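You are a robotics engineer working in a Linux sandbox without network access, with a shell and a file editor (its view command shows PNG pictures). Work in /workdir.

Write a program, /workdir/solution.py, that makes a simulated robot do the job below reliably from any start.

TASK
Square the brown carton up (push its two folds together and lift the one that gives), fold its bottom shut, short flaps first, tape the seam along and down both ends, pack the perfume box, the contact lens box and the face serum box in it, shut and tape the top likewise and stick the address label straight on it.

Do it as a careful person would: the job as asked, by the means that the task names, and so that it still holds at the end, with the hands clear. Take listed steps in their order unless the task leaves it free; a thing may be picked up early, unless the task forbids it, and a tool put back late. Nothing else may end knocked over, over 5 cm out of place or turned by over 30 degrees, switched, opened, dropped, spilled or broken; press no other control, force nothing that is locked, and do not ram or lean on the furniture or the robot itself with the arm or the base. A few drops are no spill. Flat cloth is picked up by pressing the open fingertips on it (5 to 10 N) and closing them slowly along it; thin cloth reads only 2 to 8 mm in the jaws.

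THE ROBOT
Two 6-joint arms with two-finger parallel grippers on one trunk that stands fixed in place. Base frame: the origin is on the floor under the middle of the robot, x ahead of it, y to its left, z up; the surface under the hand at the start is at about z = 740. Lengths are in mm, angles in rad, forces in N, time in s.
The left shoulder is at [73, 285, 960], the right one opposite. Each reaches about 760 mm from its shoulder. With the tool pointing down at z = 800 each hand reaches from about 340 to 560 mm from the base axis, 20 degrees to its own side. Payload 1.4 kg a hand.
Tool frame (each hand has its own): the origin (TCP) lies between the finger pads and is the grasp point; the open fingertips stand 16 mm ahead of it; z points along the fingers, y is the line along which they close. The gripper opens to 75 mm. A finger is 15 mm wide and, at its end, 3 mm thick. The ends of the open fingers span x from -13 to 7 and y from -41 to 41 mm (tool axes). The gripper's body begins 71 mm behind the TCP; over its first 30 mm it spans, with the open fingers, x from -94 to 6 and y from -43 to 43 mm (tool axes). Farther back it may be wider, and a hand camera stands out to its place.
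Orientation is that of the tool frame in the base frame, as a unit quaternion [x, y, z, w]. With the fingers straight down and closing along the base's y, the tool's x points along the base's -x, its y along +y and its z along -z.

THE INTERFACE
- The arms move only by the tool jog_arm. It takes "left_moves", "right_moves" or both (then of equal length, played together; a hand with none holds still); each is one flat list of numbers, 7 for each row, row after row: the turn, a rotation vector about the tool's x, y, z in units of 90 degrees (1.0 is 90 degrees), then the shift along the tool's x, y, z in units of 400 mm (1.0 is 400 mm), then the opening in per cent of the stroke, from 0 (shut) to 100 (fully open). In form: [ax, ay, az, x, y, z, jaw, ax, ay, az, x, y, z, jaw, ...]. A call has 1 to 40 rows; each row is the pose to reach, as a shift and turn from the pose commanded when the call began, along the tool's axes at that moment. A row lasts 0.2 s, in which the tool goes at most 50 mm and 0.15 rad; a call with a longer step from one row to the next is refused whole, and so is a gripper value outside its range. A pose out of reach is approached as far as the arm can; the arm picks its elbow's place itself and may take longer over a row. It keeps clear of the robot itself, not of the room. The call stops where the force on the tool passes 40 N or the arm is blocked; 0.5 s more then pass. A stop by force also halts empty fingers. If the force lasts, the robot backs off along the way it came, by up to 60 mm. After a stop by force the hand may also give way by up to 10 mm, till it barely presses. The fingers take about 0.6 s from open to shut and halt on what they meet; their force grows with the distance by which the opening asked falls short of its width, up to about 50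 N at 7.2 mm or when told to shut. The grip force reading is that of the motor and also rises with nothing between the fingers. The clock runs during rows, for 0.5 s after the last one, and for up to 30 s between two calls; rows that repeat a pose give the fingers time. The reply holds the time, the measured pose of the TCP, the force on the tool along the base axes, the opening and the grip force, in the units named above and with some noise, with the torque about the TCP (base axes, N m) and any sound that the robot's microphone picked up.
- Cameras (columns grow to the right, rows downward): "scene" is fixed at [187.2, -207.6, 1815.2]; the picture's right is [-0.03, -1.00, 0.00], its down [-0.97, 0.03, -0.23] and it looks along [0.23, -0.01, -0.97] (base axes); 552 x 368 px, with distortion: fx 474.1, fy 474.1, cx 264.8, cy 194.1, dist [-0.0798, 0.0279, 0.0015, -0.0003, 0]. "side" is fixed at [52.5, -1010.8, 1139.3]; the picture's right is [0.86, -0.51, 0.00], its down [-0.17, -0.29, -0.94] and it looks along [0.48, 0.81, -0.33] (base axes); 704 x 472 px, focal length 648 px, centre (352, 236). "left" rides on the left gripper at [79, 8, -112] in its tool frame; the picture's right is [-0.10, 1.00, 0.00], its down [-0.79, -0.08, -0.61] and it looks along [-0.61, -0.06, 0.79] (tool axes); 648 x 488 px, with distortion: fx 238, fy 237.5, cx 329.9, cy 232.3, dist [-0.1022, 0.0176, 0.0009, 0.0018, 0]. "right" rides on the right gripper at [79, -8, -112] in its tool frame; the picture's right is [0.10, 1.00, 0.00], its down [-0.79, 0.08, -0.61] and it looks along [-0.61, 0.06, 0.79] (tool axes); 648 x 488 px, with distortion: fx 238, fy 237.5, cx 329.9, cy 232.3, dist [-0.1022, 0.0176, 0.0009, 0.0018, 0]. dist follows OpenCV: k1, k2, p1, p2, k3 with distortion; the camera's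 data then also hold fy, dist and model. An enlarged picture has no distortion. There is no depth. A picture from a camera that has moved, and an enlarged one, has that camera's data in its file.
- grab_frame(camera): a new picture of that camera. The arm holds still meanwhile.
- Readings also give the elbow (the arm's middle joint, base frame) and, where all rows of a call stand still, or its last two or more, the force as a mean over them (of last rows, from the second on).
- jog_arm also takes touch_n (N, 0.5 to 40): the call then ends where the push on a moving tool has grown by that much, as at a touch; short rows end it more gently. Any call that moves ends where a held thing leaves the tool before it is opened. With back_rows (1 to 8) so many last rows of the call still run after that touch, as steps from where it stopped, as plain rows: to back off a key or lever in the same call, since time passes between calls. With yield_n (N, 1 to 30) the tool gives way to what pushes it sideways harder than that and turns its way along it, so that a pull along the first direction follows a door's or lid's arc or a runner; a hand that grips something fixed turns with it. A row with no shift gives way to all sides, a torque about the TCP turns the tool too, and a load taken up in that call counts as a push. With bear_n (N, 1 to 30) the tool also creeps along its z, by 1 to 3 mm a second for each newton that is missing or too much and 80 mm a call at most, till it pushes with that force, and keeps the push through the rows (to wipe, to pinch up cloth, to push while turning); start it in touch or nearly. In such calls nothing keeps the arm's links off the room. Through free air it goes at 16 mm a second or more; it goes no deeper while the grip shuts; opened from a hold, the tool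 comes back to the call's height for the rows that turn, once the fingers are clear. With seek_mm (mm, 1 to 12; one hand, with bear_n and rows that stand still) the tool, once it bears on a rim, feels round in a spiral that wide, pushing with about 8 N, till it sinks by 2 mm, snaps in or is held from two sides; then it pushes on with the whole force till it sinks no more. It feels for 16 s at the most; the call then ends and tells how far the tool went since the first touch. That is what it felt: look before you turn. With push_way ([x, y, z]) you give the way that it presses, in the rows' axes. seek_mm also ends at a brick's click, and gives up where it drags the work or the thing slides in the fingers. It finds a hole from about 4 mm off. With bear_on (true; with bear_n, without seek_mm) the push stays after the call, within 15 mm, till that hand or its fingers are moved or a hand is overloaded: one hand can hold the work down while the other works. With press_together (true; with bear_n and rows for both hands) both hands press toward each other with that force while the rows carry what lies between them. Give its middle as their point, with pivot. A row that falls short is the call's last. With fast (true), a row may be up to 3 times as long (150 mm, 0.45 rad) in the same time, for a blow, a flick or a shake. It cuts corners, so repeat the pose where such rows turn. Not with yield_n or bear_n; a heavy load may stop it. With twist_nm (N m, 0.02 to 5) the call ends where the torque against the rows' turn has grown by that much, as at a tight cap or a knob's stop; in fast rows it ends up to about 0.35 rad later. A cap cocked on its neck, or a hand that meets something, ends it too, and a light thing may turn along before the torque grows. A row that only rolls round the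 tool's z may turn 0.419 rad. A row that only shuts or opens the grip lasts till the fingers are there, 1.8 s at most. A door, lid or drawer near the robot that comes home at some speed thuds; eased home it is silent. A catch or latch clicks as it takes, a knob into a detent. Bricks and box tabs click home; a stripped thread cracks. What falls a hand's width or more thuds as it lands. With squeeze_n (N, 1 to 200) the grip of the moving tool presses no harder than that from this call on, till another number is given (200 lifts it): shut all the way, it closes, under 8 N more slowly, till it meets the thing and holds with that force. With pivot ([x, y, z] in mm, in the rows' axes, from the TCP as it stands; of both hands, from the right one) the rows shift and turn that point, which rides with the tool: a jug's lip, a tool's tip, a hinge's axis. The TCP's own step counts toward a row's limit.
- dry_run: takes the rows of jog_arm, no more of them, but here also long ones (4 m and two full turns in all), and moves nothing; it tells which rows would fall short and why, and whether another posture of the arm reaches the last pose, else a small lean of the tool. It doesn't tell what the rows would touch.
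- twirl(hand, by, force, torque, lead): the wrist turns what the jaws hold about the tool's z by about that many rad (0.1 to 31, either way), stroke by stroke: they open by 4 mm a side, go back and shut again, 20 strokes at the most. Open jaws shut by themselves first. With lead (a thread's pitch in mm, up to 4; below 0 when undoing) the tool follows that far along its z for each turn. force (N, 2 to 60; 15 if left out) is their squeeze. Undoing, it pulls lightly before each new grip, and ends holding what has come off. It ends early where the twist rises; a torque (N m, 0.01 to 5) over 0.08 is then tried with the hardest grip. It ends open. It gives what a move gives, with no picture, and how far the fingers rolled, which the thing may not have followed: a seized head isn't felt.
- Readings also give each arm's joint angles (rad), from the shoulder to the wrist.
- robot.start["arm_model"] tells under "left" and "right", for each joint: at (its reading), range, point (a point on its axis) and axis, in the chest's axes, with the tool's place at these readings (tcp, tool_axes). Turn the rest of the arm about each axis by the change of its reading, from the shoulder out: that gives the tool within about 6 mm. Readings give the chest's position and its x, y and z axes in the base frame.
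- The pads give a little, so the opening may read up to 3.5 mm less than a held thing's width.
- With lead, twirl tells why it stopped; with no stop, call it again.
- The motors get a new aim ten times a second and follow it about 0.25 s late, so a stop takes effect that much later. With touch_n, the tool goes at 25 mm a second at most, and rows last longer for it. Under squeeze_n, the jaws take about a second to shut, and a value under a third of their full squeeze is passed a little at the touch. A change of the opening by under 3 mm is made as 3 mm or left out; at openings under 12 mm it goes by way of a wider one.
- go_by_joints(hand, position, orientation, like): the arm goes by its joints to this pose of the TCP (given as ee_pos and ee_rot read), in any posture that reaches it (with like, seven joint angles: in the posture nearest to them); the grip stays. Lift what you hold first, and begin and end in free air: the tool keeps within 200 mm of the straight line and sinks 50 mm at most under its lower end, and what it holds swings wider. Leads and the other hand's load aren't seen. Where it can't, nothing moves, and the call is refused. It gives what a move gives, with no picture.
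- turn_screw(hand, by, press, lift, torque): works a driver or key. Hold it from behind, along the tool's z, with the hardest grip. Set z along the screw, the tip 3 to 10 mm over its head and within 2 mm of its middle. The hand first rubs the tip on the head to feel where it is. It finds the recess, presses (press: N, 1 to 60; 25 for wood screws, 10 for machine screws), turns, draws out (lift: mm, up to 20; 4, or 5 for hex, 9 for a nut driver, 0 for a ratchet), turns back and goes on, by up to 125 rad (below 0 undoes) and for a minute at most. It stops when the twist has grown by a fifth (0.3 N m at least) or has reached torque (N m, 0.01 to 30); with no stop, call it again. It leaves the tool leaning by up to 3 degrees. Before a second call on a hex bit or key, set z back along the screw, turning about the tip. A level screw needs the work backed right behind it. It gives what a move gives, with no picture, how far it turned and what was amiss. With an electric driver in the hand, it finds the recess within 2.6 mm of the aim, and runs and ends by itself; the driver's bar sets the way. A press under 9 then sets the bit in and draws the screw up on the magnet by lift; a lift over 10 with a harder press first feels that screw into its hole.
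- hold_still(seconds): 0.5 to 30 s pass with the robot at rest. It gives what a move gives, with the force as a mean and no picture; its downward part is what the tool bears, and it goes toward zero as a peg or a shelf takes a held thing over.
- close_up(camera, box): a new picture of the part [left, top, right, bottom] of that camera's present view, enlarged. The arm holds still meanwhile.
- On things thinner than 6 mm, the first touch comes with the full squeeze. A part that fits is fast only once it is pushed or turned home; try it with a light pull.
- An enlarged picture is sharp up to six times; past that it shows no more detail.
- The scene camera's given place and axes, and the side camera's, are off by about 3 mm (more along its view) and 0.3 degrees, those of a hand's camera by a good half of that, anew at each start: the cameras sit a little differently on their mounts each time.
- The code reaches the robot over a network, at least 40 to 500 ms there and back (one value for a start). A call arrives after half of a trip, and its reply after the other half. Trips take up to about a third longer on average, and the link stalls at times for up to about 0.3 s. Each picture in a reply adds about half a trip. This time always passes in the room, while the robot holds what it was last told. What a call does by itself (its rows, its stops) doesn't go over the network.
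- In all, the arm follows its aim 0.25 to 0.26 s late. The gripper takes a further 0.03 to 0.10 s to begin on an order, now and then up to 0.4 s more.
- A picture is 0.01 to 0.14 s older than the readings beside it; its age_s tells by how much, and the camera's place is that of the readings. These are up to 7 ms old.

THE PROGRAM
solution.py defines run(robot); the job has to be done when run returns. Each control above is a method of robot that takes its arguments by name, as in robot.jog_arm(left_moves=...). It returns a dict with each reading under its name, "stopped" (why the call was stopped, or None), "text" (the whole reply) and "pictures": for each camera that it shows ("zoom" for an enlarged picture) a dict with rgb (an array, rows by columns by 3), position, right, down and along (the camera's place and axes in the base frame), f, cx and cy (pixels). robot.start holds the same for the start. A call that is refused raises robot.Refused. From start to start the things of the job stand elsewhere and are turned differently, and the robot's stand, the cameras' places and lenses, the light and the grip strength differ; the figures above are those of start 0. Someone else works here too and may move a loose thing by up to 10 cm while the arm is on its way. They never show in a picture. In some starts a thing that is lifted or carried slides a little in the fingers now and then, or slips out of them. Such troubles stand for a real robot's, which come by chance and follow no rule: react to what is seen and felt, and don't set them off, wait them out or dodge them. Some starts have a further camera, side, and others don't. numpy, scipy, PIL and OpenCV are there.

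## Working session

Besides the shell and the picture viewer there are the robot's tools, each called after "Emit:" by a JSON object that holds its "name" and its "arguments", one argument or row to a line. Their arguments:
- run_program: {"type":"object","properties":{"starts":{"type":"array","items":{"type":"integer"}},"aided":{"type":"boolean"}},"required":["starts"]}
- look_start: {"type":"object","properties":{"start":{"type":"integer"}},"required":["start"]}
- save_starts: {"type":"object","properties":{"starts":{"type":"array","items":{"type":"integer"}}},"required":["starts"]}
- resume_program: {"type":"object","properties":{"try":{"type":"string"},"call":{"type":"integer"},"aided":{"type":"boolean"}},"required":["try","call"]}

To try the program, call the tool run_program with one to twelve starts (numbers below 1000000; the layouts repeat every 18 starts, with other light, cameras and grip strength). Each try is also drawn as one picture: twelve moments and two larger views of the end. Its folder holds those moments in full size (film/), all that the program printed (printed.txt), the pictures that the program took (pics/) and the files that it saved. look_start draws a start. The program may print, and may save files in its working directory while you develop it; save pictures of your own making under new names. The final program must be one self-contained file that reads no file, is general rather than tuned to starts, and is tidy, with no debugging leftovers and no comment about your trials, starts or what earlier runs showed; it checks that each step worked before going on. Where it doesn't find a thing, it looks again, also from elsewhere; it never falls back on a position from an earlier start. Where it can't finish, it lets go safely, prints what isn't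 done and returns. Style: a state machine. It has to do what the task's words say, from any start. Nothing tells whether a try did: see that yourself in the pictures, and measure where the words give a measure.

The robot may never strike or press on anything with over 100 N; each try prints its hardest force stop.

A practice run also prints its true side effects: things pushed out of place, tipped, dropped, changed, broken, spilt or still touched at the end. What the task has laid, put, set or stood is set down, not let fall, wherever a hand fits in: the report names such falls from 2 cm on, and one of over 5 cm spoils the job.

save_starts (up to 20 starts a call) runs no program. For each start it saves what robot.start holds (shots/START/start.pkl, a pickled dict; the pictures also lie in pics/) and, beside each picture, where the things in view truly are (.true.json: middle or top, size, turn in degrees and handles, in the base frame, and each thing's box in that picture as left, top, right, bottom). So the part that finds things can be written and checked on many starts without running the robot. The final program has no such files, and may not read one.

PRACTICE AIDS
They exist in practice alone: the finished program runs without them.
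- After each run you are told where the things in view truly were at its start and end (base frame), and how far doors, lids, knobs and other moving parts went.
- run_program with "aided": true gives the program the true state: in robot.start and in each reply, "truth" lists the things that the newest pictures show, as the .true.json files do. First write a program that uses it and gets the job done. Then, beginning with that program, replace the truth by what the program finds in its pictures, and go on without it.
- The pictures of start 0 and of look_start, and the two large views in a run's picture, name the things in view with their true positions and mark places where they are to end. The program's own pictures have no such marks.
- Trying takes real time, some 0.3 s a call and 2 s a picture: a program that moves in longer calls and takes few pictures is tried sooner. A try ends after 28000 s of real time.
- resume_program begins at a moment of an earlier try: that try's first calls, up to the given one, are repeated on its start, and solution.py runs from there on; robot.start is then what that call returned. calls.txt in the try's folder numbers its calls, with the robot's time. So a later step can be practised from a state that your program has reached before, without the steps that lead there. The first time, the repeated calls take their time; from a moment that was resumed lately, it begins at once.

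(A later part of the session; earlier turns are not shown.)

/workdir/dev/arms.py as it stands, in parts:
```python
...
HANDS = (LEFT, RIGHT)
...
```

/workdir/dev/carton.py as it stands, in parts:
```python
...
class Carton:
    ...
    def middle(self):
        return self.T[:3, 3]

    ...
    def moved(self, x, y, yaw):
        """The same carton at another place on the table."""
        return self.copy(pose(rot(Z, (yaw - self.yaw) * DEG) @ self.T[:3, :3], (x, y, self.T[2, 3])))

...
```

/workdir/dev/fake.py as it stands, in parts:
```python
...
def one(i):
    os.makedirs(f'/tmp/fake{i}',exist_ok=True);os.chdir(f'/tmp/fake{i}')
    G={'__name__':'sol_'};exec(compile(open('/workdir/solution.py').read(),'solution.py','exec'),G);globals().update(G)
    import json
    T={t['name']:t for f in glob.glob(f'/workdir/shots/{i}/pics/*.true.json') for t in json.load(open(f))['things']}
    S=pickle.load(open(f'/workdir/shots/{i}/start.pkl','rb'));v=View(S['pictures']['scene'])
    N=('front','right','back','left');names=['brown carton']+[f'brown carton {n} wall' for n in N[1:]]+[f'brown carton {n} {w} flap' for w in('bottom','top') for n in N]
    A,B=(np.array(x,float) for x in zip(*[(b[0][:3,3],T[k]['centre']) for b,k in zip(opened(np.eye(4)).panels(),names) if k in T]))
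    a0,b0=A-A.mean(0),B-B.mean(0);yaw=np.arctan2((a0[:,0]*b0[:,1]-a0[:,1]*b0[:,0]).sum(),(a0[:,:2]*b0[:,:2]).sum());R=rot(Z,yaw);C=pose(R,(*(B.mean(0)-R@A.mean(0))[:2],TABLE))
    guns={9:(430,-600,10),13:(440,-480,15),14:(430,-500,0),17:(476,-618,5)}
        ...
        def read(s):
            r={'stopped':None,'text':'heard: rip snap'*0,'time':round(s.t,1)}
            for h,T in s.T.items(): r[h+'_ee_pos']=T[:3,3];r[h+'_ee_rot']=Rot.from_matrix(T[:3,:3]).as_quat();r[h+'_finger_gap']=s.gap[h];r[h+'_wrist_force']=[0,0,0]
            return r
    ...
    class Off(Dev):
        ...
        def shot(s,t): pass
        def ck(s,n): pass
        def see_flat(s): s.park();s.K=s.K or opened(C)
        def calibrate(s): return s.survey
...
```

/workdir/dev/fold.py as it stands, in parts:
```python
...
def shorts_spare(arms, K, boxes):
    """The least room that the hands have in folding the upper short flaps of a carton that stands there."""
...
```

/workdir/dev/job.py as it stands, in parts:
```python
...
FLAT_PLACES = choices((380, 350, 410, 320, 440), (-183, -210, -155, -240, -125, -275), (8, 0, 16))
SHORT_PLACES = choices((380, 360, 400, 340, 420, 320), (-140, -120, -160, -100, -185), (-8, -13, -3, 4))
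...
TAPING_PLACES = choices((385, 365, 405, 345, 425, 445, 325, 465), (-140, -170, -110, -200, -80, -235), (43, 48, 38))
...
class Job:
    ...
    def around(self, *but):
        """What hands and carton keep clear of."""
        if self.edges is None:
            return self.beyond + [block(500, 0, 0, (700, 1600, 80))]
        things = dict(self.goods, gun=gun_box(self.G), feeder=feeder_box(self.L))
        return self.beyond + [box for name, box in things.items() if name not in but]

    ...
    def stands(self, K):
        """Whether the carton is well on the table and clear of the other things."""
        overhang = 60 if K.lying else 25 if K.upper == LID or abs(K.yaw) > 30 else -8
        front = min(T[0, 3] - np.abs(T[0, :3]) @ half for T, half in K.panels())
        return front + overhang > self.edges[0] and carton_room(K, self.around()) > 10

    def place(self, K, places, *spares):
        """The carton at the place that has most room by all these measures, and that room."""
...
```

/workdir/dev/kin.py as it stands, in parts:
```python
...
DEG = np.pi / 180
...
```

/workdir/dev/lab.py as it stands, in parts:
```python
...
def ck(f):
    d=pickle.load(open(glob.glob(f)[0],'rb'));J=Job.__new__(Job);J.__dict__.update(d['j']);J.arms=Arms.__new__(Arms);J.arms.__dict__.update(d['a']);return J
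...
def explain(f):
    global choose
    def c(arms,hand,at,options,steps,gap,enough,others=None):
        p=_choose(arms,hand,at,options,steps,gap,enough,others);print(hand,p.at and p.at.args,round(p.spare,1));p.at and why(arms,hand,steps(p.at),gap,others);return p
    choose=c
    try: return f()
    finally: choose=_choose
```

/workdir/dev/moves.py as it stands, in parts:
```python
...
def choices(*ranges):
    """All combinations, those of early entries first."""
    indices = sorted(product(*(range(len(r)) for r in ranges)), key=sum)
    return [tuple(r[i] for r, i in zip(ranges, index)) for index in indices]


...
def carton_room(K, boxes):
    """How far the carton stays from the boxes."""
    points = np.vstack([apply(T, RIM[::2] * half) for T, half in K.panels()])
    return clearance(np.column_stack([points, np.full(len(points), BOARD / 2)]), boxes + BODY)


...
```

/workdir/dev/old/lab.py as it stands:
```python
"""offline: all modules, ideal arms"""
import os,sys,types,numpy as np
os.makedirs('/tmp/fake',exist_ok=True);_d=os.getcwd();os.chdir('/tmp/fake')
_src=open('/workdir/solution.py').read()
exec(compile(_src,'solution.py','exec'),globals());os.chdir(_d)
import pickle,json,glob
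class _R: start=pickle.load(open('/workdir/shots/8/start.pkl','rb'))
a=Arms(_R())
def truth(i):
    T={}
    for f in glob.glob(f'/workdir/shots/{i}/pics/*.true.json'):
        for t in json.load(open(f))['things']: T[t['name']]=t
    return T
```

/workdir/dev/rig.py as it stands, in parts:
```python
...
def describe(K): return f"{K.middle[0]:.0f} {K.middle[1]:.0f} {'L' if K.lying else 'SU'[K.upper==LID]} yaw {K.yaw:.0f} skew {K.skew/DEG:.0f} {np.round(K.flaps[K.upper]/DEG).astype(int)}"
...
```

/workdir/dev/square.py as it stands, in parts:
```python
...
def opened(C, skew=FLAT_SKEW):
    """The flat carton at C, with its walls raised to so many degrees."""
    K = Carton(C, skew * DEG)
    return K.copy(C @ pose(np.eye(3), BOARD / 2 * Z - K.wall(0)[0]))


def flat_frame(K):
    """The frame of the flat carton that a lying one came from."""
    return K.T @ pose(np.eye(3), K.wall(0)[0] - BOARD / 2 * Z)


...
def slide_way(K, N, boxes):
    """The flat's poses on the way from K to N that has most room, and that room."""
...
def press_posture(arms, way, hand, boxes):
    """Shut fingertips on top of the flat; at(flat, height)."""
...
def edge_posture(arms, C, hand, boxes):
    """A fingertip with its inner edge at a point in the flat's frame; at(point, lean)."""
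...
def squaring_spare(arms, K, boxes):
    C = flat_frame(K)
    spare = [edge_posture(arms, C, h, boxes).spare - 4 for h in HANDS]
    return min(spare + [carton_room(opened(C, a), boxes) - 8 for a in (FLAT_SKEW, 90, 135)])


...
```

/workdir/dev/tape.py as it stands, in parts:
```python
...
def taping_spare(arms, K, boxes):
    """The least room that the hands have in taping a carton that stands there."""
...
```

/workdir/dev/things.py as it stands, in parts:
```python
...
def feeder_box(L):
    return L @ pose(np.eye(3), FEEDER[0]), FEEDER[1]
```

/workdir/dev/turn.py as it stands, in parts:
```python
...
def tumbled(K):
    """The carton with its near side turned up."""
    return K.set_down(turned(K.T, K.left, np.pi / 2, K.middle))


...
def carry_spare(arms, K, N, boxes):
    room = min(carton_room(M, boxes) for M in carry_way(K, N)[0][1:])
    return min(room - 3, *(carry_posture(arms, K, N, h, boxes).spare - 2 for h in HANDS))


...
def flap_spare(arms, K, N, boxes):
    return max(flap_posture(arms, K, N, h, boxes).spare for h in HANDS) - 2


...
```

```bash
cd /workdir; cat dev/square.py dev/flat.py
```

```text
# ---------------------------------------------------------------- sliding the flat carton and squaring it up

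FLAT_SKEW, FLAT_TOP = 2.0, 10.0
PRESS_AT, FOLD_AT = {LEFT: -80.0, RIGHT: 90.0}, {LEFT: -109.0, RIGHT: 264.0}
# The left fingers are shut. The right ones are a little open: the outer one pushes and the inner one stays over the fold.
FOLD_GAP = {LEFT: 0.0, RIGHT: 20.0}
EDGE = {LEFT: vec(-1.5, -3, 16), RIGHT: vec(-1.5, -FOLD_GAP[RIGHT] / 2, 16)}


def opened(C, skew=FLAT_SKEW):
    """The flat carton at C, with its walls raised to so many degrees."""
    K = Carton(C, skew * DEG)
    return K.copy(C @ pose(np.eye(3), BOARD / 2 * Z - K.wall(0)[0]))


def flat_frame(K):
    """The frame of the flat carton that a lying one came from."""
    return K.T @ pose(np.eye(3), K.wall(0)[0] - BOARD / 2 * Z)


def over_flat(C, hand, pitch, lean):
    return C[:3, :3] @ down(90, pitch, -SIDE[hand] * lean)


def slide_way(K, N, boxes):
    """The flat's poses on the way from K to N that has most room, and that room."""
    A, B = flat_frame(K), flat_frame(N)
    corners = [blend(A, B, 0.5)] + [pose(M[:3, :3], (P[0, 3], Q[1, 3], TABLE)) for M in (A, B) for P, Q in ((A, B), (B, A))]
    ways = [[blend(P, Q, s) for P, Q in ((A, via), (via, B)) for s in (0.25, 0.5, 0.75, 1)] for via in corners]
    rooms = [min(10, *(carton_room(opened(C), boxes) for C in way[1:])) for way in ways]
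    return [A] + ways[int(np.argmax(rooms))], max(rooms)


def press_posture(arms, way, hand, boxes):
    """Shut fingertips on top of the flat; at(flat, height)."""

    def at(option, C, up=0):
        pitch, lean, near = option
        return placed(over_flat(C, hand, pitch, lean), apply(C, (PRESS_AT[hand], -near, FLAT_TOP + up)))

    def steps(at):
        return [(at(C, up), boxes, []) for C, up in ((way[0], 45), (way[0], 0), (way[4], 0), (way[-1], 0), (way[-1], 45))]

    return choose(arms, hand, at, choices((0, 10, 20), (18, 26), (0, 35, -35)), steps, 0, 10)


def slide(arms, K, N, boxes):
    """Drags the flat carton over the table under the fingertips of both hands."""
    way, _ = slide_way(K, N, boxes)
    at = {h: need(press_posture(arms, way, h, boxes), "slide the carton") for h in HANDS}
    for hand in HANDS:
        arms.grip(hand, 0, squeeze_n=200)
        arms.travel(hand, at[hand](way[0], 45), boxes + K.panels(), keep=12)
    arms.follow({h: [at[h](way[0], 3)] for h in HANDS}, 60)
    touch_down(arms, {h: at[h](way[0]) for h in HANDS}, 8)
    drags = {h: np.zeros(3) for h in HANDS}
    for C in way[1:] + way[-1:] * 3:
        lags = {h: -arms.miss(h, at[h](C)) * (1, 1, 0) for h in HANDS}
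        for hand, lag in lags.items():
            drags[hand] = 0.5 * drags[hand] + 0.4 * lag
            drags[hand] *= min(1, 6 / (np.linalg.norm(drags[hand]) + 1e-6))
        arms.follow({h: [bearing(arms, h, at[h](C), drags[h] - 8 * Z)] for h in HANDS}, 60)
    note("slid", *[arms.miss(h, at[h](way[-1])) for h in HANDS])
    arms.follow({h: [arms.at(h), shifted(arms.at(h), 45 * Z)] for h in HANDS}, 50)


def fold_place(skew):
    """Where the right fold is, in the flat's frame, and the way out to it from the hinge of the wall that carries it."""
    out = vec(np.cos(skew * DEG), 0, np.sin(skew * DEG))
    return vec(LONG / 2, -20, BOARD) + WIDE * out, out


def edge_posture(arms, C, hand, boxes):
    """A fingertip with its inner edge at a point in the flat's frame; at(point, lean)."""

    def at(option, point, lean=30):
        pitch, growth = option
        R = over_flat(C, hand, pitch + growth * np.clip((point[2] - 60) / 90 + max(105 - point[0], 0) / 100, 0, 1), lean)
        return placed(R, apply(C, point), EDGE[hand])

    def steps(at):
        start = vec(FOLD_AT[hand], -20, 6)
        later = [at(fold_place(a)[0]) for a in (45, 90, 135)] if hand == RIGHT else [at(start + d, 42) for d in (0, vec(-40, 0, 40))]
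        loaded = arms.exerting(hand, at(start), (TIP, 24 * SIDE[hand] * C[:3, 0]))
        return [(T, boxes, []) for T in (at(start + 45 * Z), at(start), *later)] + [(shifted(loaded, 25 * Z), [], [])]

    return choose(arms, hand, at, choices((0, 8, 15), (0, 12, 24) if hand == RIGHT else (0,)), steps, FOLD_GAP[hand], 12)


def squaring_spare(arms, K, boxes):
    C = flat_frame(K)
    spare = [edge_posture(arms, C, h, boxes).spare - 4 for h in HANDS]
    return min(spare + [carton_room(opened(C, a), boxes) - 8 for a in (FLAT_SKEW, 90, 135)])


class Squarer:
    """Pushes the two folds together, the left hand standing on the table as a stop, and lifts the right one.

    Heights are reckoned from where the right fingertips touch the table.
    """

    def __init__(self, arms, K, boxes):
        self.arms, self.K, self.C, self.boxes = arms, K, flat_frame(K), boxes
        self.at = {h: need(edge_posture(arms, self.C, h, boxes), "square the carton") for h in HANDS}
        self.zero, self.trim, self.stop = np.zeros(3), 0.0, True

    def tip(self, hand):
        return apply(inv(self.C) @ self.arms.at(hand), EDGE[hand])

    def fold(self):
        """The right fingertips' distance from the hinge, and the wall's angle that this place means."""
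        d = self.tip(RIGHT) - self.zero - (fold_place(0)[0] - WIDE * X)
        return np.hypot(d[0], d[2]), np.arctan2(d[2], d[0]) / DEG

    def lead(self, point, force, speed=40):
        """Aims the right fingertips at a point, with a force in the flat's axes; the left ones push back."""
        arms, R = self.arms, self.C[:3, :3]
        aims = {RIGHT: [arms.exerting(RIGHT, self.at[RIGHT](point + self.trim * Z), (EDGE[RIGHT], R @ force))]}
        if self.stop:
            here, lean = self.tip(LEFT), np.interp(point[0], (110, 190), (42, 30))
            aims[LEFT] = [arms.exerting(LEFT, self.at[LEFT]((here[0], -20, here[2]), lean), (EDGE[LEFT], R @ vec(-force[0], 0, -8)))]
        if arms.follow(aims, speed):
            raise Trouble("the folds wouldn't give")

    def swing(self, skew, push, lift):
        """Takes the fold along its arc, pushing toward the hinge."""
        point, out = fold_place(skew)
        self.lead(point + self.zero + (self.fold()[0] - WIDE) * out, lift * np.cross(out, Y) - push * out)
        if skew in (35, 95, 136): note("fold", skew, self.fold(), self.arms.force(RIGHT) @ self.C[:3, :3])

    def set_hands(self):
        arms, starts = self.arms, {h: vec(FOLD_AT[h], -20, 7) for h in HANDS}
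        for hand, point in starts.items():
            arms.grip(hand, FOLD_GAP[hand], squeeze_n=200)
            arms.travel(hand, self.at[hand](point + 45 * Z), self.boxes + self.K.panels(), keep=12)
        goals = {h: self.at[h](point) for h, point in starts.items()}
        arms.follow({h: [T] for h, T in goals.items()}, 50)
        arms.settle(goals, 1.5)
        touch_down(arms, goals, 6)
        self.zero[2] = self.tip(RIGHT)[2] - 1.5
        note("touch", self.tip(LEFT), self.tip(RIGHT))
        if max(abs(self.zero[2]), abs(self.tip(LEFT)[2] - 3)) > 8:
            raise Trouble("the fingertips didn't find the table beside the folds")

    def crack(self, height, push):
        """Pushes the folds together with the right fingertips at that height, and lifts. Tells whether the walls rose."""
        level = self.zero[2] + height
        self.lead(vec(FOLD_AT[RIGHT], -20, level + 2), np.zeros(3))
        for force in (0, 0, 1.5, 3, 3, 3, 3):
            self.lead(vec(self.tip(RIGHT)[0] if force else FOLD_AT[RIGHT] - 2, -20, level), -force * X)
            self.trim += 0.7 * np.clip(level - self.tip(RIGHT)[2], -2, 2)
        for force in (7, 12, push, push):
            self.lead(vec(self.tip(RIGHT)[0], -20, level), -force * X)
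        self.trim, self.zero[0] = 0.0, self.tip(RIGHT)[0] - (LONG / 2 + WIDE)
        note("pushed", height, push, self.tip(LEFT), self.tip(RIGHT), self.arms.gap(RIGHT))
        for skew in (5, 9, 14, 20, 27, 35):
            self.swing(skew, push, 0.6)
        if 135 < self.fold()[0] < 157:
            return True
        for skew in (24, 12, 3):
            self.swing(skew, 5, 0)
        return False

    def square(self):
        arms = self.arms
        self.set_hands()
        if not any(self.crack(*attempt) for attempt in ((9.3, 19), (10.6, 23), (8.2, 23))):
            raise Trouble("neither fold gave")
        for skew, push in ((42, 14), (50, 10), (59, 8), (68, 8), (77, 8), (86, 9), (95, 10)):
            self.swing(skew, push, 1.5)
        self.stop, here = False, self.tip(LEFT)
        arms.move(LEFT, *[self.at[LEFT](here + vec(-u, 0, z), 42) for u, z in ((0, 1), (15, 6), (50, 40))], speed=60)
        arms.travel(LEFT, PARK[LEFT], self.boxes + opened(self.C, 98).panels(), guarded=False)
        for skew, push in ((103, 8), (111, 6), (119, 5), (127, 4), (133, 4), (136, 4)):
            self.swing(skew, push, 2)
        arms.rest(8)
        for skew in (130, 120, 110, 100):
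            self.swing(skew, 3, 0)
        arms.shift(RIGHT, 45 * Z, speed=40)

# ---------------------------------------------------------------- the flat carton

# The carton's frame: origin on the table under the middle of the wall that lies undermost, x along
# that wall to the right, y toward the top flaps, z up.
FLAT_OUTLINE = [
    [(-102, -52), (-102, -123.5), (42, -123.5)], [(48, -127.3), (253.5, -127.3), (253.5, -53)],
    [(256.5, -50), (256.5, 50)], [(253.5, 53), (253.5, 127.3), (48, 127.3)],
    [(42, 123.5), (-102, 123.5), (-102, 52)], [(-106, 45), (-106, -45)]]


def flat_edges():
    lines = [[(u, v, min(12.5, 10.8 + 0.035 * u) if u < 45 else 12.5) for u, v in line] for line in FLAT_OUTLINE]
    points, along = (np.vstack(a) for a in zip(*map(edge_points, lines)))
    return points, along, np.cross(along, Z)


def guess_flat(view):
    brown = view.mask(BROWN)
    parts = [(brown, oblong(-106, 256, -126, 126), 2.0), (brown, oblong(-126, 276, -146, 146), -1.29)]
    C, value = Plan(view, TABLE + 10, 4.0).match(parts, np.arange(-180, 0, 3) * DEG)
    return C if value > 0.75 else None


def fit_flat(view, C):
    """The flat carton's pose from a picture whose camera is known."""
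    x, share, _ = fit_edges(view, flat_edges(), view.tint(BROWN), lambda x: inv(slid(C, x)) @ view.T,
                            (1, 1, 0.005), (14, 7, 4))
    return slid(C, x), share


def fit_camera(view, C, reaches=(32, 20, 10, 5, 3)):
    """A camera's pose from its picture of the flat carton."""
    start = inv(C) @ view.T
    x, share, normal = fit_edges(view, flat_edges(), view.tint(BROWN), lambda x: nudged(start, x),
                                 (0.005,) * 3 + (1,) * 3, reaches)
    return nudged(view.T, x), share, normal
```

```bash
cd /workdir; sleep 420; cat /tmp/fake_all.txt | cut -c1-420
```

```text
0 cpu 12 sim 240 place 320 -183 L yaw 8 skew 2 [0 0 0 0] -14.2 | place 320 -183 L yaw 8 skew 2 [0 0 0 0] -14.2 | place 320 -183 L yaw 8 skew 2 [0 0 0 0] -14.2 | place 320 -183 L yaw 8 skew 2 [0 0 0 0] -14.2 | place 320 -183 L yaw 8 skew 2 [0 0 0 0] -14.2 | !! lay_ready I didn't manage to slide the carton ['attempt'] 132
1 cpu 12 sim 507 aside face serum box [385. 305.] -1.4 | !! tape the carton didn't get to its place ['bring'] 238
2 cpu 15 sim 1177 
3 cpu 10 sim 459 !! tape the carton didn't get to its place ['bring'] 218
4 cpu 20 sim 1151 
5 cpu 2 sim 28 !! need slide the carton -18 ((20, 18, 35),) | !! lay_ready no room to slide the carton ['slide', 'need_', 'need'] 12
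6 cpu 16 sim 1143 aside contact lens box [330. 215.] -0.8
7 cpu 22 sim 1206 
8 cpu 15 sim 1075 
9 cpu 17 sim 206 place 320 -183 L yaw 8 skew 2 [0 0 0 0] -14.2 | place 320 -183 L yaw 8 skew 2 [0 0 0 0] -14.2 | place 320 -183 L yaw 8 skew 2 [0 0 0 0] -14.2 | place 320 -183 L yaw 8 skew 2 [0 0 0 0] -14.2 | place 320 -183 L yaw 8 skew 2 [0 0 0 0] -14.2 | !! lay_ready I didn't manage to slide the carton ['attempt'] 122
10 cpu 21 sim 1157 
11 cpu 16 sim 1158 
12 cpu 16 sim 1183 
13 cpu 13 sim 1137 
14 cpu 17 sim 1209 
15 cpu 20 sim 1204 
16 cpu 20 sim 1143 
17 cpu 35 sim 242 aside perfume box [495. 215.] -9.0 | place 380 -210 L yaw 16 skew 2 [0 0 0 0] -8.2 | place 380 -210 L yaw 16 skew 2 [0 0 0 0] -8.2 | place 380 -210 L yaw 16 skew 2 [0 0 0 0] -8.2 | place 380 -210 L yaw 16 skew 2 [0 0 0 0] -8.2 | place 380 -210 L yaw 16 skew 2 [0 0 0 0] -8.2 | !! lay_ready I didn't manage to slide the carton ['attempt'] 132
```

```bash
cd /workdir; python3 - <<'E'
import cv2,glob,numpy as np
ims=[]
for i in (0,9,17,5,1,3):
    im=cv2.imread(glob.glob(f'shots/{i}/pics/*scene.png')[0]);cv2.putText(im,str(i),(5,25),0,1,(0,255,255),2);ims.append(cv2.resize(im,(552,368)))
cv2.imwrite('/tmp/a.png',np.vstack([np.hstack(ims[:3]),np.hstack(ims[3:])]))
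E
for i in 0 17 1 5; do echo == $i; head -c 1500 /tmp/fake$i/log.txt | cut -c1-110 | head -12; done
```

```text
== 0
find_flat n=0 t=0 cpu=0
calibrate n=2 t=7 cpu=1
  . aside contact lens box [330. 215.] 4
  . good contact lens box [0. 0.] [48. 22. 13.] 1
  . gripped 44.0
clear_table n=12 t=32 cpu=2
  . aside perfume box [440. 170.] 4
  . good perfume box [0. 0.] [44. 23. 18.] 1
  . gripped 46.0
clear_table n=22 t=54 cpu=2
  . gun goal 10.0 [  0. -25.] 6
  . gun [ 431. -615.] 1
== 17
find_flat n=0 t=0 cpu=1
calibrate n=2 t=6 cpu=1
  . aside face serum box [440. 170.] 4
  . good face serum box [0. 0.] [46. 17. 17.] 1
  . gripped 34.0
clear_table n=12 t=29 cpu=2
  . aside perfume box [495. 215.] -9.0
  . good perfume box [0. 0.] [44. 23. 18.] 1
  . gripped 46.0
clear_table n=22 t=54 cpu=2
  . gun goal 18.0 [  0. -25.] 5.4
  . gun [ 476. -618.] 1
== 1
find_flat n=0 t=0 cpu=0
calibrate n=2 t=7 cpu=1
  . aside face serum box [385. 305.] -1.4
  . good face serum box [0. 0.] [46. 17. 17.] 1
  . gripped 34.0
clear_table n=12 t=28 cpu=1
  . aside perfume box [495. 305.] 0.0
  . good perfume box [0. 0.] [44. 23. 18.] 1
  . gripped 46.0
clear_table n=22 t=54 cpu=1
  . gun goal 26.0 [0. 0.] 4.7
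  . gun [ 542. -534.] 1
== 5
find_flat n=0 t=0 cpu=0
calibrate n=2 t=7 cpu=0
  . aside perfume box [330. 305.] 4
  . good perfume box [0. 0.] [44. 23. 18.] 1
  . gripped 46.0
clear_table n=12 t=28 cpu=1
  . place 360 -140 S yaw -8 skew 90 [0 0 0 0] 4
  . place 350 -183 L yaw 8 skew 2 [0 0 0 0] 8
!! need slide the carton -18 ((20, 18, 35),)
!! lay_ready no room to slide the carton ['slide', 'need_', 'need'] 12
END 27.8 taping the bottom, packing the face serum box, packing the contact lens box, packing the perfume box,
```

View /tmp/a.png

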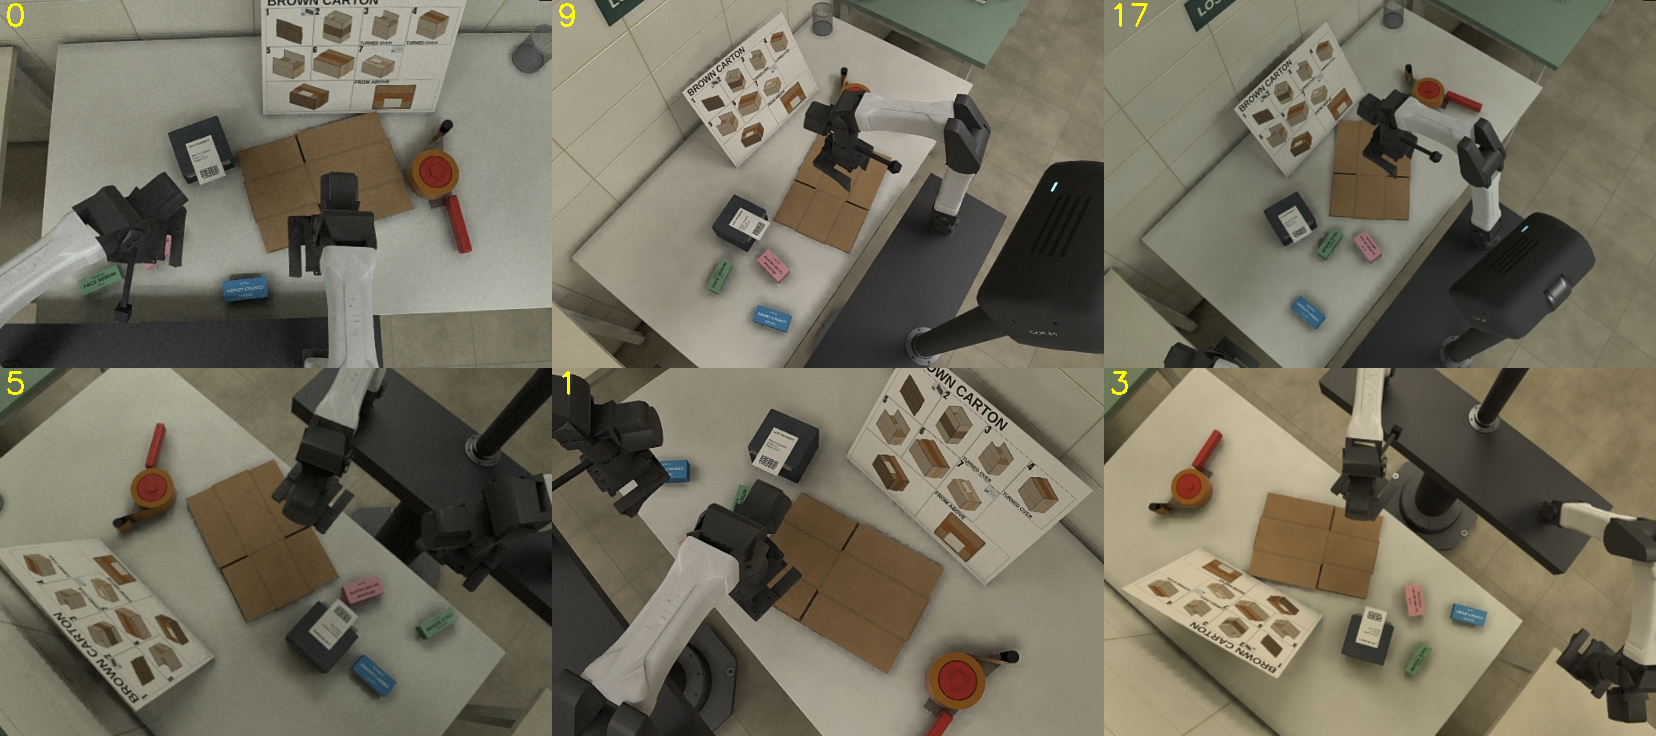

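```bash
cd /workdir; cat > /tmp/d1.py <<'E'
exec(open('/workdir/dev/lab.py').read())
import sys
def last(i):
    import subprocess
    return None
E
python3 - <<'E'
import re
s=open('/workdir/dev/fake.py').read()
s=s.replace("        def ck(s,n): pass\n","")
s=s.replace("    os.makedirs(f'/tmp/fake{i}',exist_ok=True);","    os.system(f'rm -rf /tmp/fake{i}');os.makedirs(f'/tmp/fake{i}',exist_ok=True);")
open('/workdir/dev/fake.py','w').write(s)
E
OMP_NUM_THREADS=1 python3 dev/fake.py 0 5 1 17 3 9| cut -c1-100; ls /tmp/fake0 /tmp/fake1 /tmp/fake5 /tmp/fake17| tr '\n' ' '; cat dev/things.py | sed -n 1,200p | grep -n "feeder_box" -A6 | head -30
```

```text
0 cpu 13 sim 240 place 320 -183 L yaw 8 skew 2 [0 0 0 0] -14.2 | place 320 -183 L yaw 8 skew 2 [0 0 
5 cpu 2 sim 28 !! need slide the carton -18 ((20, 18, 35),) | !! lay_ready no room to slide the cart
1 cpu 13 sim 507 aside face serum box [385. 305.] -1.4 | !! tape the carton didn't get to its place 
17 cpu 34 sim 242 aside perfume box [495. 215.] -9.0 | place 380 -210 L yaw 16 skew 2 [0 0 0 0] -8.2
3 cpu 11 sim 459 !! tape the carton didn't get to its place ['bring'] 218
9 cpu 17 sim 206 place 320 -183 L yaw 8 skew 2 [0 0 0 0] -14.2 | place 320 -183 L yaw 8 skew 2 [0 0 
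/tmp/fake0: calibrate_2.ck clear_table_12.ck clear_table_22.ck find_flat_0.ck lay_ready_110.ck lay_ready_130.ck lay_ready_32.ck lay_ready_50.ck lay_ready_70.ck lay_ready_90.ck log.txt  /tmp/fake1: calibrate_2.ck clear_table_12.ck clear_table_22.ck find_flat_0.ck fold_longs_166.ck fold_longs_186.ck fold_shorts_129.ck fold_shorts_146.ck lay_ready_32.ck lay_ready_50.ck log.txt square_52.ck stand_up_107.ck stand_up_98.ck  /tmp/fake17: calibrate_2.ck clear_table_12.ck clear_table_22.ck find_flat_0.ck lay_ready_110.ck lay_ready_130.ck lay_ready_32.ck lay_ready_50.ck lay_ready_70.ck lay_ready_90.ck log.txt  /tmp/fake5: calibrate_2.ck clear_table_12.ck find_flat_0.ck log.txt 84:def feeder_box(L):
85-    return L @ pose(np.eye(3), FEEDER[0]), FEEDER[1]
```

```bash
cd /workdir; cat dev/things.py | sed -n 55,90p; cat > /tmp/d1.py <<'E'
exec(open('/workdir/dev/lab.py').read())
for i,f in ((0,'lay_ready_32'),(17,'lay_ready_32'),(9,'lay_ready_*')):
    J=ck(f'/tmp/fake{i}/{f}.ck');arms=J.arms;K=J.K;boxes=J.around()
    print(i,describe(K),'edges',J.edges,'feeder',feeder_box(J.L)[0][:3,3],feeder_box(J.L)[1],np.arctan2(J.L[1,0],J.L[0,0])/DEG,'beyond',J.beyond[0][0][0,3]-250,'gun',J.G[:2,3],{k[:4]:v[0][:2,3] for k,v in J.goods.items()})
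    upright,room=J.place(tumbled(opened(flat_frame(K), 90)), SHORT_PLACES, lambda N: shorts_spare(arms, N, boxes));print('upright',describe(upright),room)
    n=0
    for p in FLAT_PLACES:
        N=K.moved(*p)
        if not J.stands(N): continue
        C=flat_frame(N)
        sq=[round(edge_posture(arms,C,h,boxes).spare-4) for h in HANDS]+[round(carton_room(opened(C,a),boxes)-8) for a in (2,90,135)]
        if min(sq)>-15:
            print(p,'slide',round(slide_way(K,N,boxes)[1]-2),sq,'flap',round(flap_spare(arms, opened(C, 85), upright, boxes),0) if min(sq)>-5 else None);n+=1
        if n>12: break
E
python3 /tmp/d1.py
```

```text
        x, share, _ = fit_edges(view, edges, view.tint(colour), lambda x: inv(slid(B, x)) @ view.T, (1, 1, 0.02), (24, 12, 6, 4), 0.08)
        fits.append((share + bonus, (slid(B, x), half), share))
    return max(fits, key=lambda fit: fit[0])[1:]


def guess_label(view):
    """The label on its dark feeder, roughly."""
    dark, white = view.grey < 0.42, (view.grey > 0.6) & (np.linalg.norm(view.chroma, axis=2) < 0.15)
    parts = [(dark, oblong(-22, 88, 36, 54), 0.3), (dark, oblong(-22, 88, -54, -36), 0.3), (dark, oblong(56, 88, -54, 54), 0.3),
             (white, oblong(-46, 46, -26, 26), 0.5)]
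    L, value = Plan(view, LABEL_LEVEL, 3.0, (300, -350), (780, 420)).match(parts, np.arange(-72, 73, 4) * DEG)
    return shifted(L, (LABEL_LEVEL - TABLE) * Z) if value > 1.1 else None


def fit_label(view, L, image, outline):
    """The label's pose from some of its outline, and the share of that which was found."""
    points, along = edge_points([(*corner, 0) for corner in outline], 2.5)
    x, share, _ = fit_edges(view, (points, along, np.cross(along, Z)), image, lambda x: inv(slid(L, x)) @ view.T,
                            (1, 1, 0.02), (16, 8, 4), 0.15)
    return slid(L, x), share


def fit_fed_label(view, L):
    """As fit_label, from the edges that stand out against the feeder."""
    a, b = LABEL_HALF
    solid = cv2.morphologyEx(view.grey, cv2.MORPH_CLOSE, np.ones((7, 7), np.uint8))
    return fit_label(view, L, solid, ((-15, -b), (a, -b), (a, b), (-15, b)))


def feeder_box(L):
    return L @ pose(np.eye(3), FEEDER[0]), FEEDER[1]
0 471 -352 L yaw 15 skew 2 [0 0 0 0] edges [156.  334.4] feeder [538.2 -74.3 777.5] [60.  59.  37.5] 19.000000057295786 beyond 650.4884642234175 gun [ 431. -640.] {'face': array([253., 154.]), 'cont': array([330., 215.]), 'perf': array([440., 170.])}
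upright 360 -140 S yaw -8 skew 90 [0 0 0 0] 4
(320, -183, 8) slide 8 [-11, 8, 2, 2, -14] flap None
(350, -240, 8) slide 6 [8, 8, 5, 5, 5] flap -inf
(320, -183, 0) slide 8 [8, 8, 6, 6, 6] flap -inf
(320, -210, 8) slide 8 [-11, 8, 2, 2, -14] flap None
(320, -210, 0) slide 8 [8, 8, 5, 5, 5] flap -inf
(320, -155, 8) slide 8 [-11, 8, 2, 2, -14] flap None
(350, -275, 8) slide 6 [8, 8, 16, 16, 11] flap -inf
(320, -155, 0) slide 8 [8, 8, 6, 6, 6] flap -inf
(320, -240, 8) slide 8 [-11, 8, 2, 2, -14] flap None
(380, -275, 16) slide 1 [8, 7, 9, 9, 9] flap -inf
(320, -240, 0) slide 8 [8, 8, 15, 14, 10] flap -inf
(320, -125, 8) slide 8 [-11, 8, 2, 2, -14] flap None
(320, -125, 0) slide 8 [4, 8, 6, 6, 6] flap -inf
17 492 -336 L yaw 35 skew 2 [0 0 0 0] edges [220. 312.] feeder [564.4 -27.2 777.5] [60.  59.  37.5] -17.999999942704218 beyond 707.7419993134055 gun [ 476. -643.] {'face': array([440., 170.]), 'cont': array([344., 150.]), 'perf': array([495., 215.])}
upright 380 -140 S yaw -8 skew 90 [0 0 0 0] 4
(350, -183, 8) slide 8 [8, 8, 21, 21, 16] flap -12.0
(350, -183, 0) slide 8 [8, 8, 4, 4, 4] flap -inf
(350, -210, 8) slide 8 [8, 8, 24, 24, 16] flap -11.0
(380, -210, 16) slide 8 [8, 8, 8, 8, 8] flap -8.0
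(350, -210, 0) slide 8 [8, 8, 3, 3, 3] flap -inf
(350, -155, 8) slide 8 [8, 8, 16, 16, 16] flap -inf
(320, -183, 8) slide 8 [-11, 8, 2, 2, -14] flap None
(350, -155, 0) slide 8 [8, 8, 5, 5, 5] flap -inf
(350, -240, 8) slide 8 [8, 8, 28, 28, 16] flap -12.0
(320, -183, 0) slide 8 [8, 8, 23, 23, 23] flap -inf
(320, -210, 8) slide 8 [-11, 8, 2, 2, -14] flap None
(380, -240, 16) slide 8 [8, 8, 16, 16, 12] flap -inf
(380, -275, 8) slide 8 [8, 8, 13, 8, 4] flap -inf
9 320 -183 L yaw 8 skew 2 [0 0 0 0] edges [216. 364.] feeder [540.8 -14.  777.5] [60.  59.  37.5] 7.000000057295779 beyond 600.0 gun [ 430. -600.] {'face': array([498., 141.]), 'cont': array([308., 148.]), 'perf': array([330., 260.])}
upright 380 -140 S yaw -8 skew 90 [0 0 0 0] 4
(350, -183, 8) slide 8 [8, 8, 14, 14, 14] flap -inf
(350, -210, 8) slide 8 [8, 8, 18, 18, 16] flap -inf
(380, -210, 16) slide 8 [8, 8, 5, 5, 5] flap -inf
(350, -155, 8) slide 8 [8, 8, 11, 11, 11] flap -inf
(320, -183, 8) slide 8 [-11, 8, 2, 2, -14] flap None
(350, -240, 8) slide 8 [8, 8, 22, 22, 16] flap -inf
(320, -183, 0) slide 8 [8, 8, 23, 23, 21] flap -inf
(320, -210, 8) slide 8 [-11, 8, 2, 2, -14] flap None
(380, -240, 16) slide 8 [8, 8, 14, 14, 12] flap -inf
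(350, -125, 8) slide 8 [5, 8, 6, 6, 6] flap -inf
(320, -210, 0) slide 8 [8, 8, 23, 23, 21] flap -inf
(320, -155, 8) slide 8 [-11, 8, 2, 2, -14] flap None
(350, -275, 8) slide 8 [8, 8, 27, 27, 16] flap -inf
```

```bash
cd /workdir; cat > /tmp/d1.py <<'E'
exec(open('/workdir/dev/lab.py').read())
for i,f in ((0,'lay_ready_32'),(17,'lay_ready_32'),(9,'lay_ready_*')):
    J=ck(f'/tmp/fake{i}/{f}.ck');arms=J.arms;K=J.K;boxes=J.around()
    print(i);n=0
    for p in choices((380, 350, 410, 365, 395), (-183, -210, -240, -275), (8, 0, 16, 24)):
        N=K.moved(*p)
        if not J.stands(N): continue
        C=flat_frame(N)
        sq=squaring_spare(arms,N,boxes)
        if sq>-1:
            O=opened(C,85);U=tumbled(opened(C,90))
            print(p,round(sq),'mid',O.middle[:2],[round(max(-99,flap_spare(arms,O,U.moved(x,y,yaw),boxes))) for x,y,yaw in ((O.middle[0],O.middle[1],O.yaw),(O.middle[0],O.middle[1],-8),(350,-140,-8),(330,-140,-8),(350,-185,-8))]);n+=1
        if n>9: break
E
python3 /tmp/d1.py
```

```text
0
(350, -240, 8) 5 mid [ 340.5 -172.2] [8, 8, 8, 8, 1]
(350, -275, 8) 8 mid [ 340.5 -207.2] [8, -7, 8, 8, 1]
(380, -275, 16) 7 mid [ 361.1 -209.2] [3, -10, 3, 3, 1]
17
(350, -183, 8) 8 mid [ 340.5 -115.2] [8, 8, 8, 8, 1]
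(350, -183, 0) 4 mid [ 350.  -114.6] [8, 8, 8, 8, 1]
(350, -210, 8) 8 mid [ 340.5 -142.2] [8, 8, 8, 8, 1]
(380, -210, 16) 8 mid [ 361.1 -144.2] [8, 8, 8, 8, 7]
(380, -275, 8) 4 mid [ 370.5 -207.2] [8, -4, 8, 8, 3]
(350, -210, 0) 3 mid [ 350.  -141.6] [8, 8, 8, 8, 1]
(350, -240, 8) 8 mid [ 340.5 -172.2] [8, 8, 8, 8, 1]
(365, -183, 8) 6 mid [ 355.5 -115.2] [8, 8, 8, 8, 3]
(380, -240, 16) 8 mid [ 361.1 -174.2] [8, 2, 8, 8, 3]
(350, -240, 0) 3 mid [ 350.  -171.6] [8, 3, 8, 8, 1]
9
(350, -183, 8) 8 mid [ 340.5 -115.2] [8, 8, 8, 8, 1]
(350, -210, 8) 8 mid [ 340.5 -142.2] [8, 8, 8, 8, 1]
(380, -210, 16) 5 mid [ 361.1 -144.2] [8, 8, 8, 8, 1]
(350, -240, 8) 8 mid [ 340.5 -172.2] [8, 8, 8, 8, 1]
(380, -240, 16) 8 mid [ 361.1 -174.2] [8, -9, 8, 8, 1]
(350, -275, 8) 8 mid [ 340.5 -207.2] [8, -7, 8, 8, 1]
(365, -210, 8) 3 mid [ 355.5 -142.2] [8, 8, 8, 8, 1]
(380, -275, 16) 0 mid [ 361.1 -209.2] [3, -2, 3, 3, 1]
(365, -240, 8) 7 mid [ 355.5 -172.2] [8, 3, 8, 8, 1]
(365, -275, 8) 8 mid [ 355.5 -207.2] [8, -7, 8, 8, 1]
```

```bash
cd /workdir; grep -v "fold \|long \|short \|carry" /tmp/fake1/log.txt | tail -12 | cut -c1-140; cat > /tmp/d1.py <<'E'
exec(open('/workdir/dev/lab.py').read())
J=ck(f'/tmp/fake1/fold_longs_186.ck');arms=J.arms;K=J.K;boxes=J.around('gun');K.flaps[K.upper][[0,2]]=45*DEG
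print(describe(K),J.edges,feeder_box(J.L)[0][:3,3],J.beyond[0][0][0,3]-250,J.G[:2,3])
for p in TAPING_PLACES[:70]:
    N=K.moved(*p)
    if J.stands(N): print(p,round(taping_spare(arms,N,boxes)),round(carry_spare(arms,K,N,J.around())),end='; ')
J=ck(f'/tmp/fake5/clear_table_12.ck');arms=J.arms;K=J.K;boxes=J.around()
print();print(describe(K),J.edges,feeder_box(J.L)[0][:3,3],np.arctan2(J.L[1,0],J.L[0,0])/DEG,J.beyond[0][0][0,3]-250,J.G[:2,3])
way,_=slide_way(K,K.moved(350,-183,8),boxes)
for h in HANDS: explain(lambda:press_posture(arms,way,h,boxes))
E
python3 /tmp/d1.py
```

```text
  . pinch left 2.0 [-0.  0.  0.]
  . splayed [ 0. -0.  0.] [-0.  0.  0.]
fold_shorts n=129 t=269 cpu=10
  . pinch right 2.0 [ 0. -0.  0.]
fold_shorts n=146 t=317 cpu=11
  . pinch left 2.0 [-0.  0.  0.]
fold_longs n=166 t=357 cpu=11
  . pinch left 2.0 [-0. -0.  0.]
fold_longs n=186 t=398 cpu=11
  . place 425 -140 S yaw 43 skew 90 [45 87 45 87] 6
!! tape the carton didn't get to its place ['bring'] 238
END 507.1 taping the bottom, packing the face serum box, packing the contact lens box, packing the perfume box, taping the top, the label
420 -120 S yaw -8 skew 90 [45 87 45 87] [312.  431.2] [648.6  80.4 777.5] 737.2407266556469 [ 542. -534.]
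(425, -140, 43) 6 -9; (425, -140, 48) -8 -52; (425, -170, 43) 6 -28; (445, -140, 43) 0 -52; (425, -140, 38) -5 6; (425, -170, 48) -56 -57; (425, -110, 43) 6 4; (445, -140, 48) -56 -70; (445, -170, 43) -22 -58; 
456 -263 L yaw -20 skew 2 [0 0 0 0] [196. 364.] [541.   10.  777.5] 5.729577951308231e-08 646.1613489482987 [ 527. -564.]
left ((20, 18, 35),) -18.0
  0 reach 19 j2 avoid 30(box5,ball8) touch 88(box0,ball1) own 259 
  1 reach 28 j2 avoid -3(box5,ball36) touch 43(box0,ball1) own 267 
  2 reach 104 j5 avoid -18(box6,ball55) touch 43(box0,ball1) own 199 
  3 reach 88 j2 avoid -18(box6,ball55) touch 43(box0,ball1) own 162 
  4 reach 92 j2 avoid 0(box6,ball55) touch 88(box0,ball1) own 166 
right ((0, 18, 0),) 10
  0 reach 84 j3 avoid 94(box0,ball56) touch 83(box0,ball0) own 179 
  1 reach 99 j3 avoid 94(box0,ball56) touch 38(box0,ball0) own 196 
  2 reach 99 j3 avoid 92(box6,ball55) touch 38(box0,ball0) own 148 
  3 reach 104 j2 avoid 92(box6,ball55) touch 38(box0,ball0) own 151 
  4 reach 91 j3 avoid 105(box6,ball55) touch 83(box0,ball0) own 134 
```

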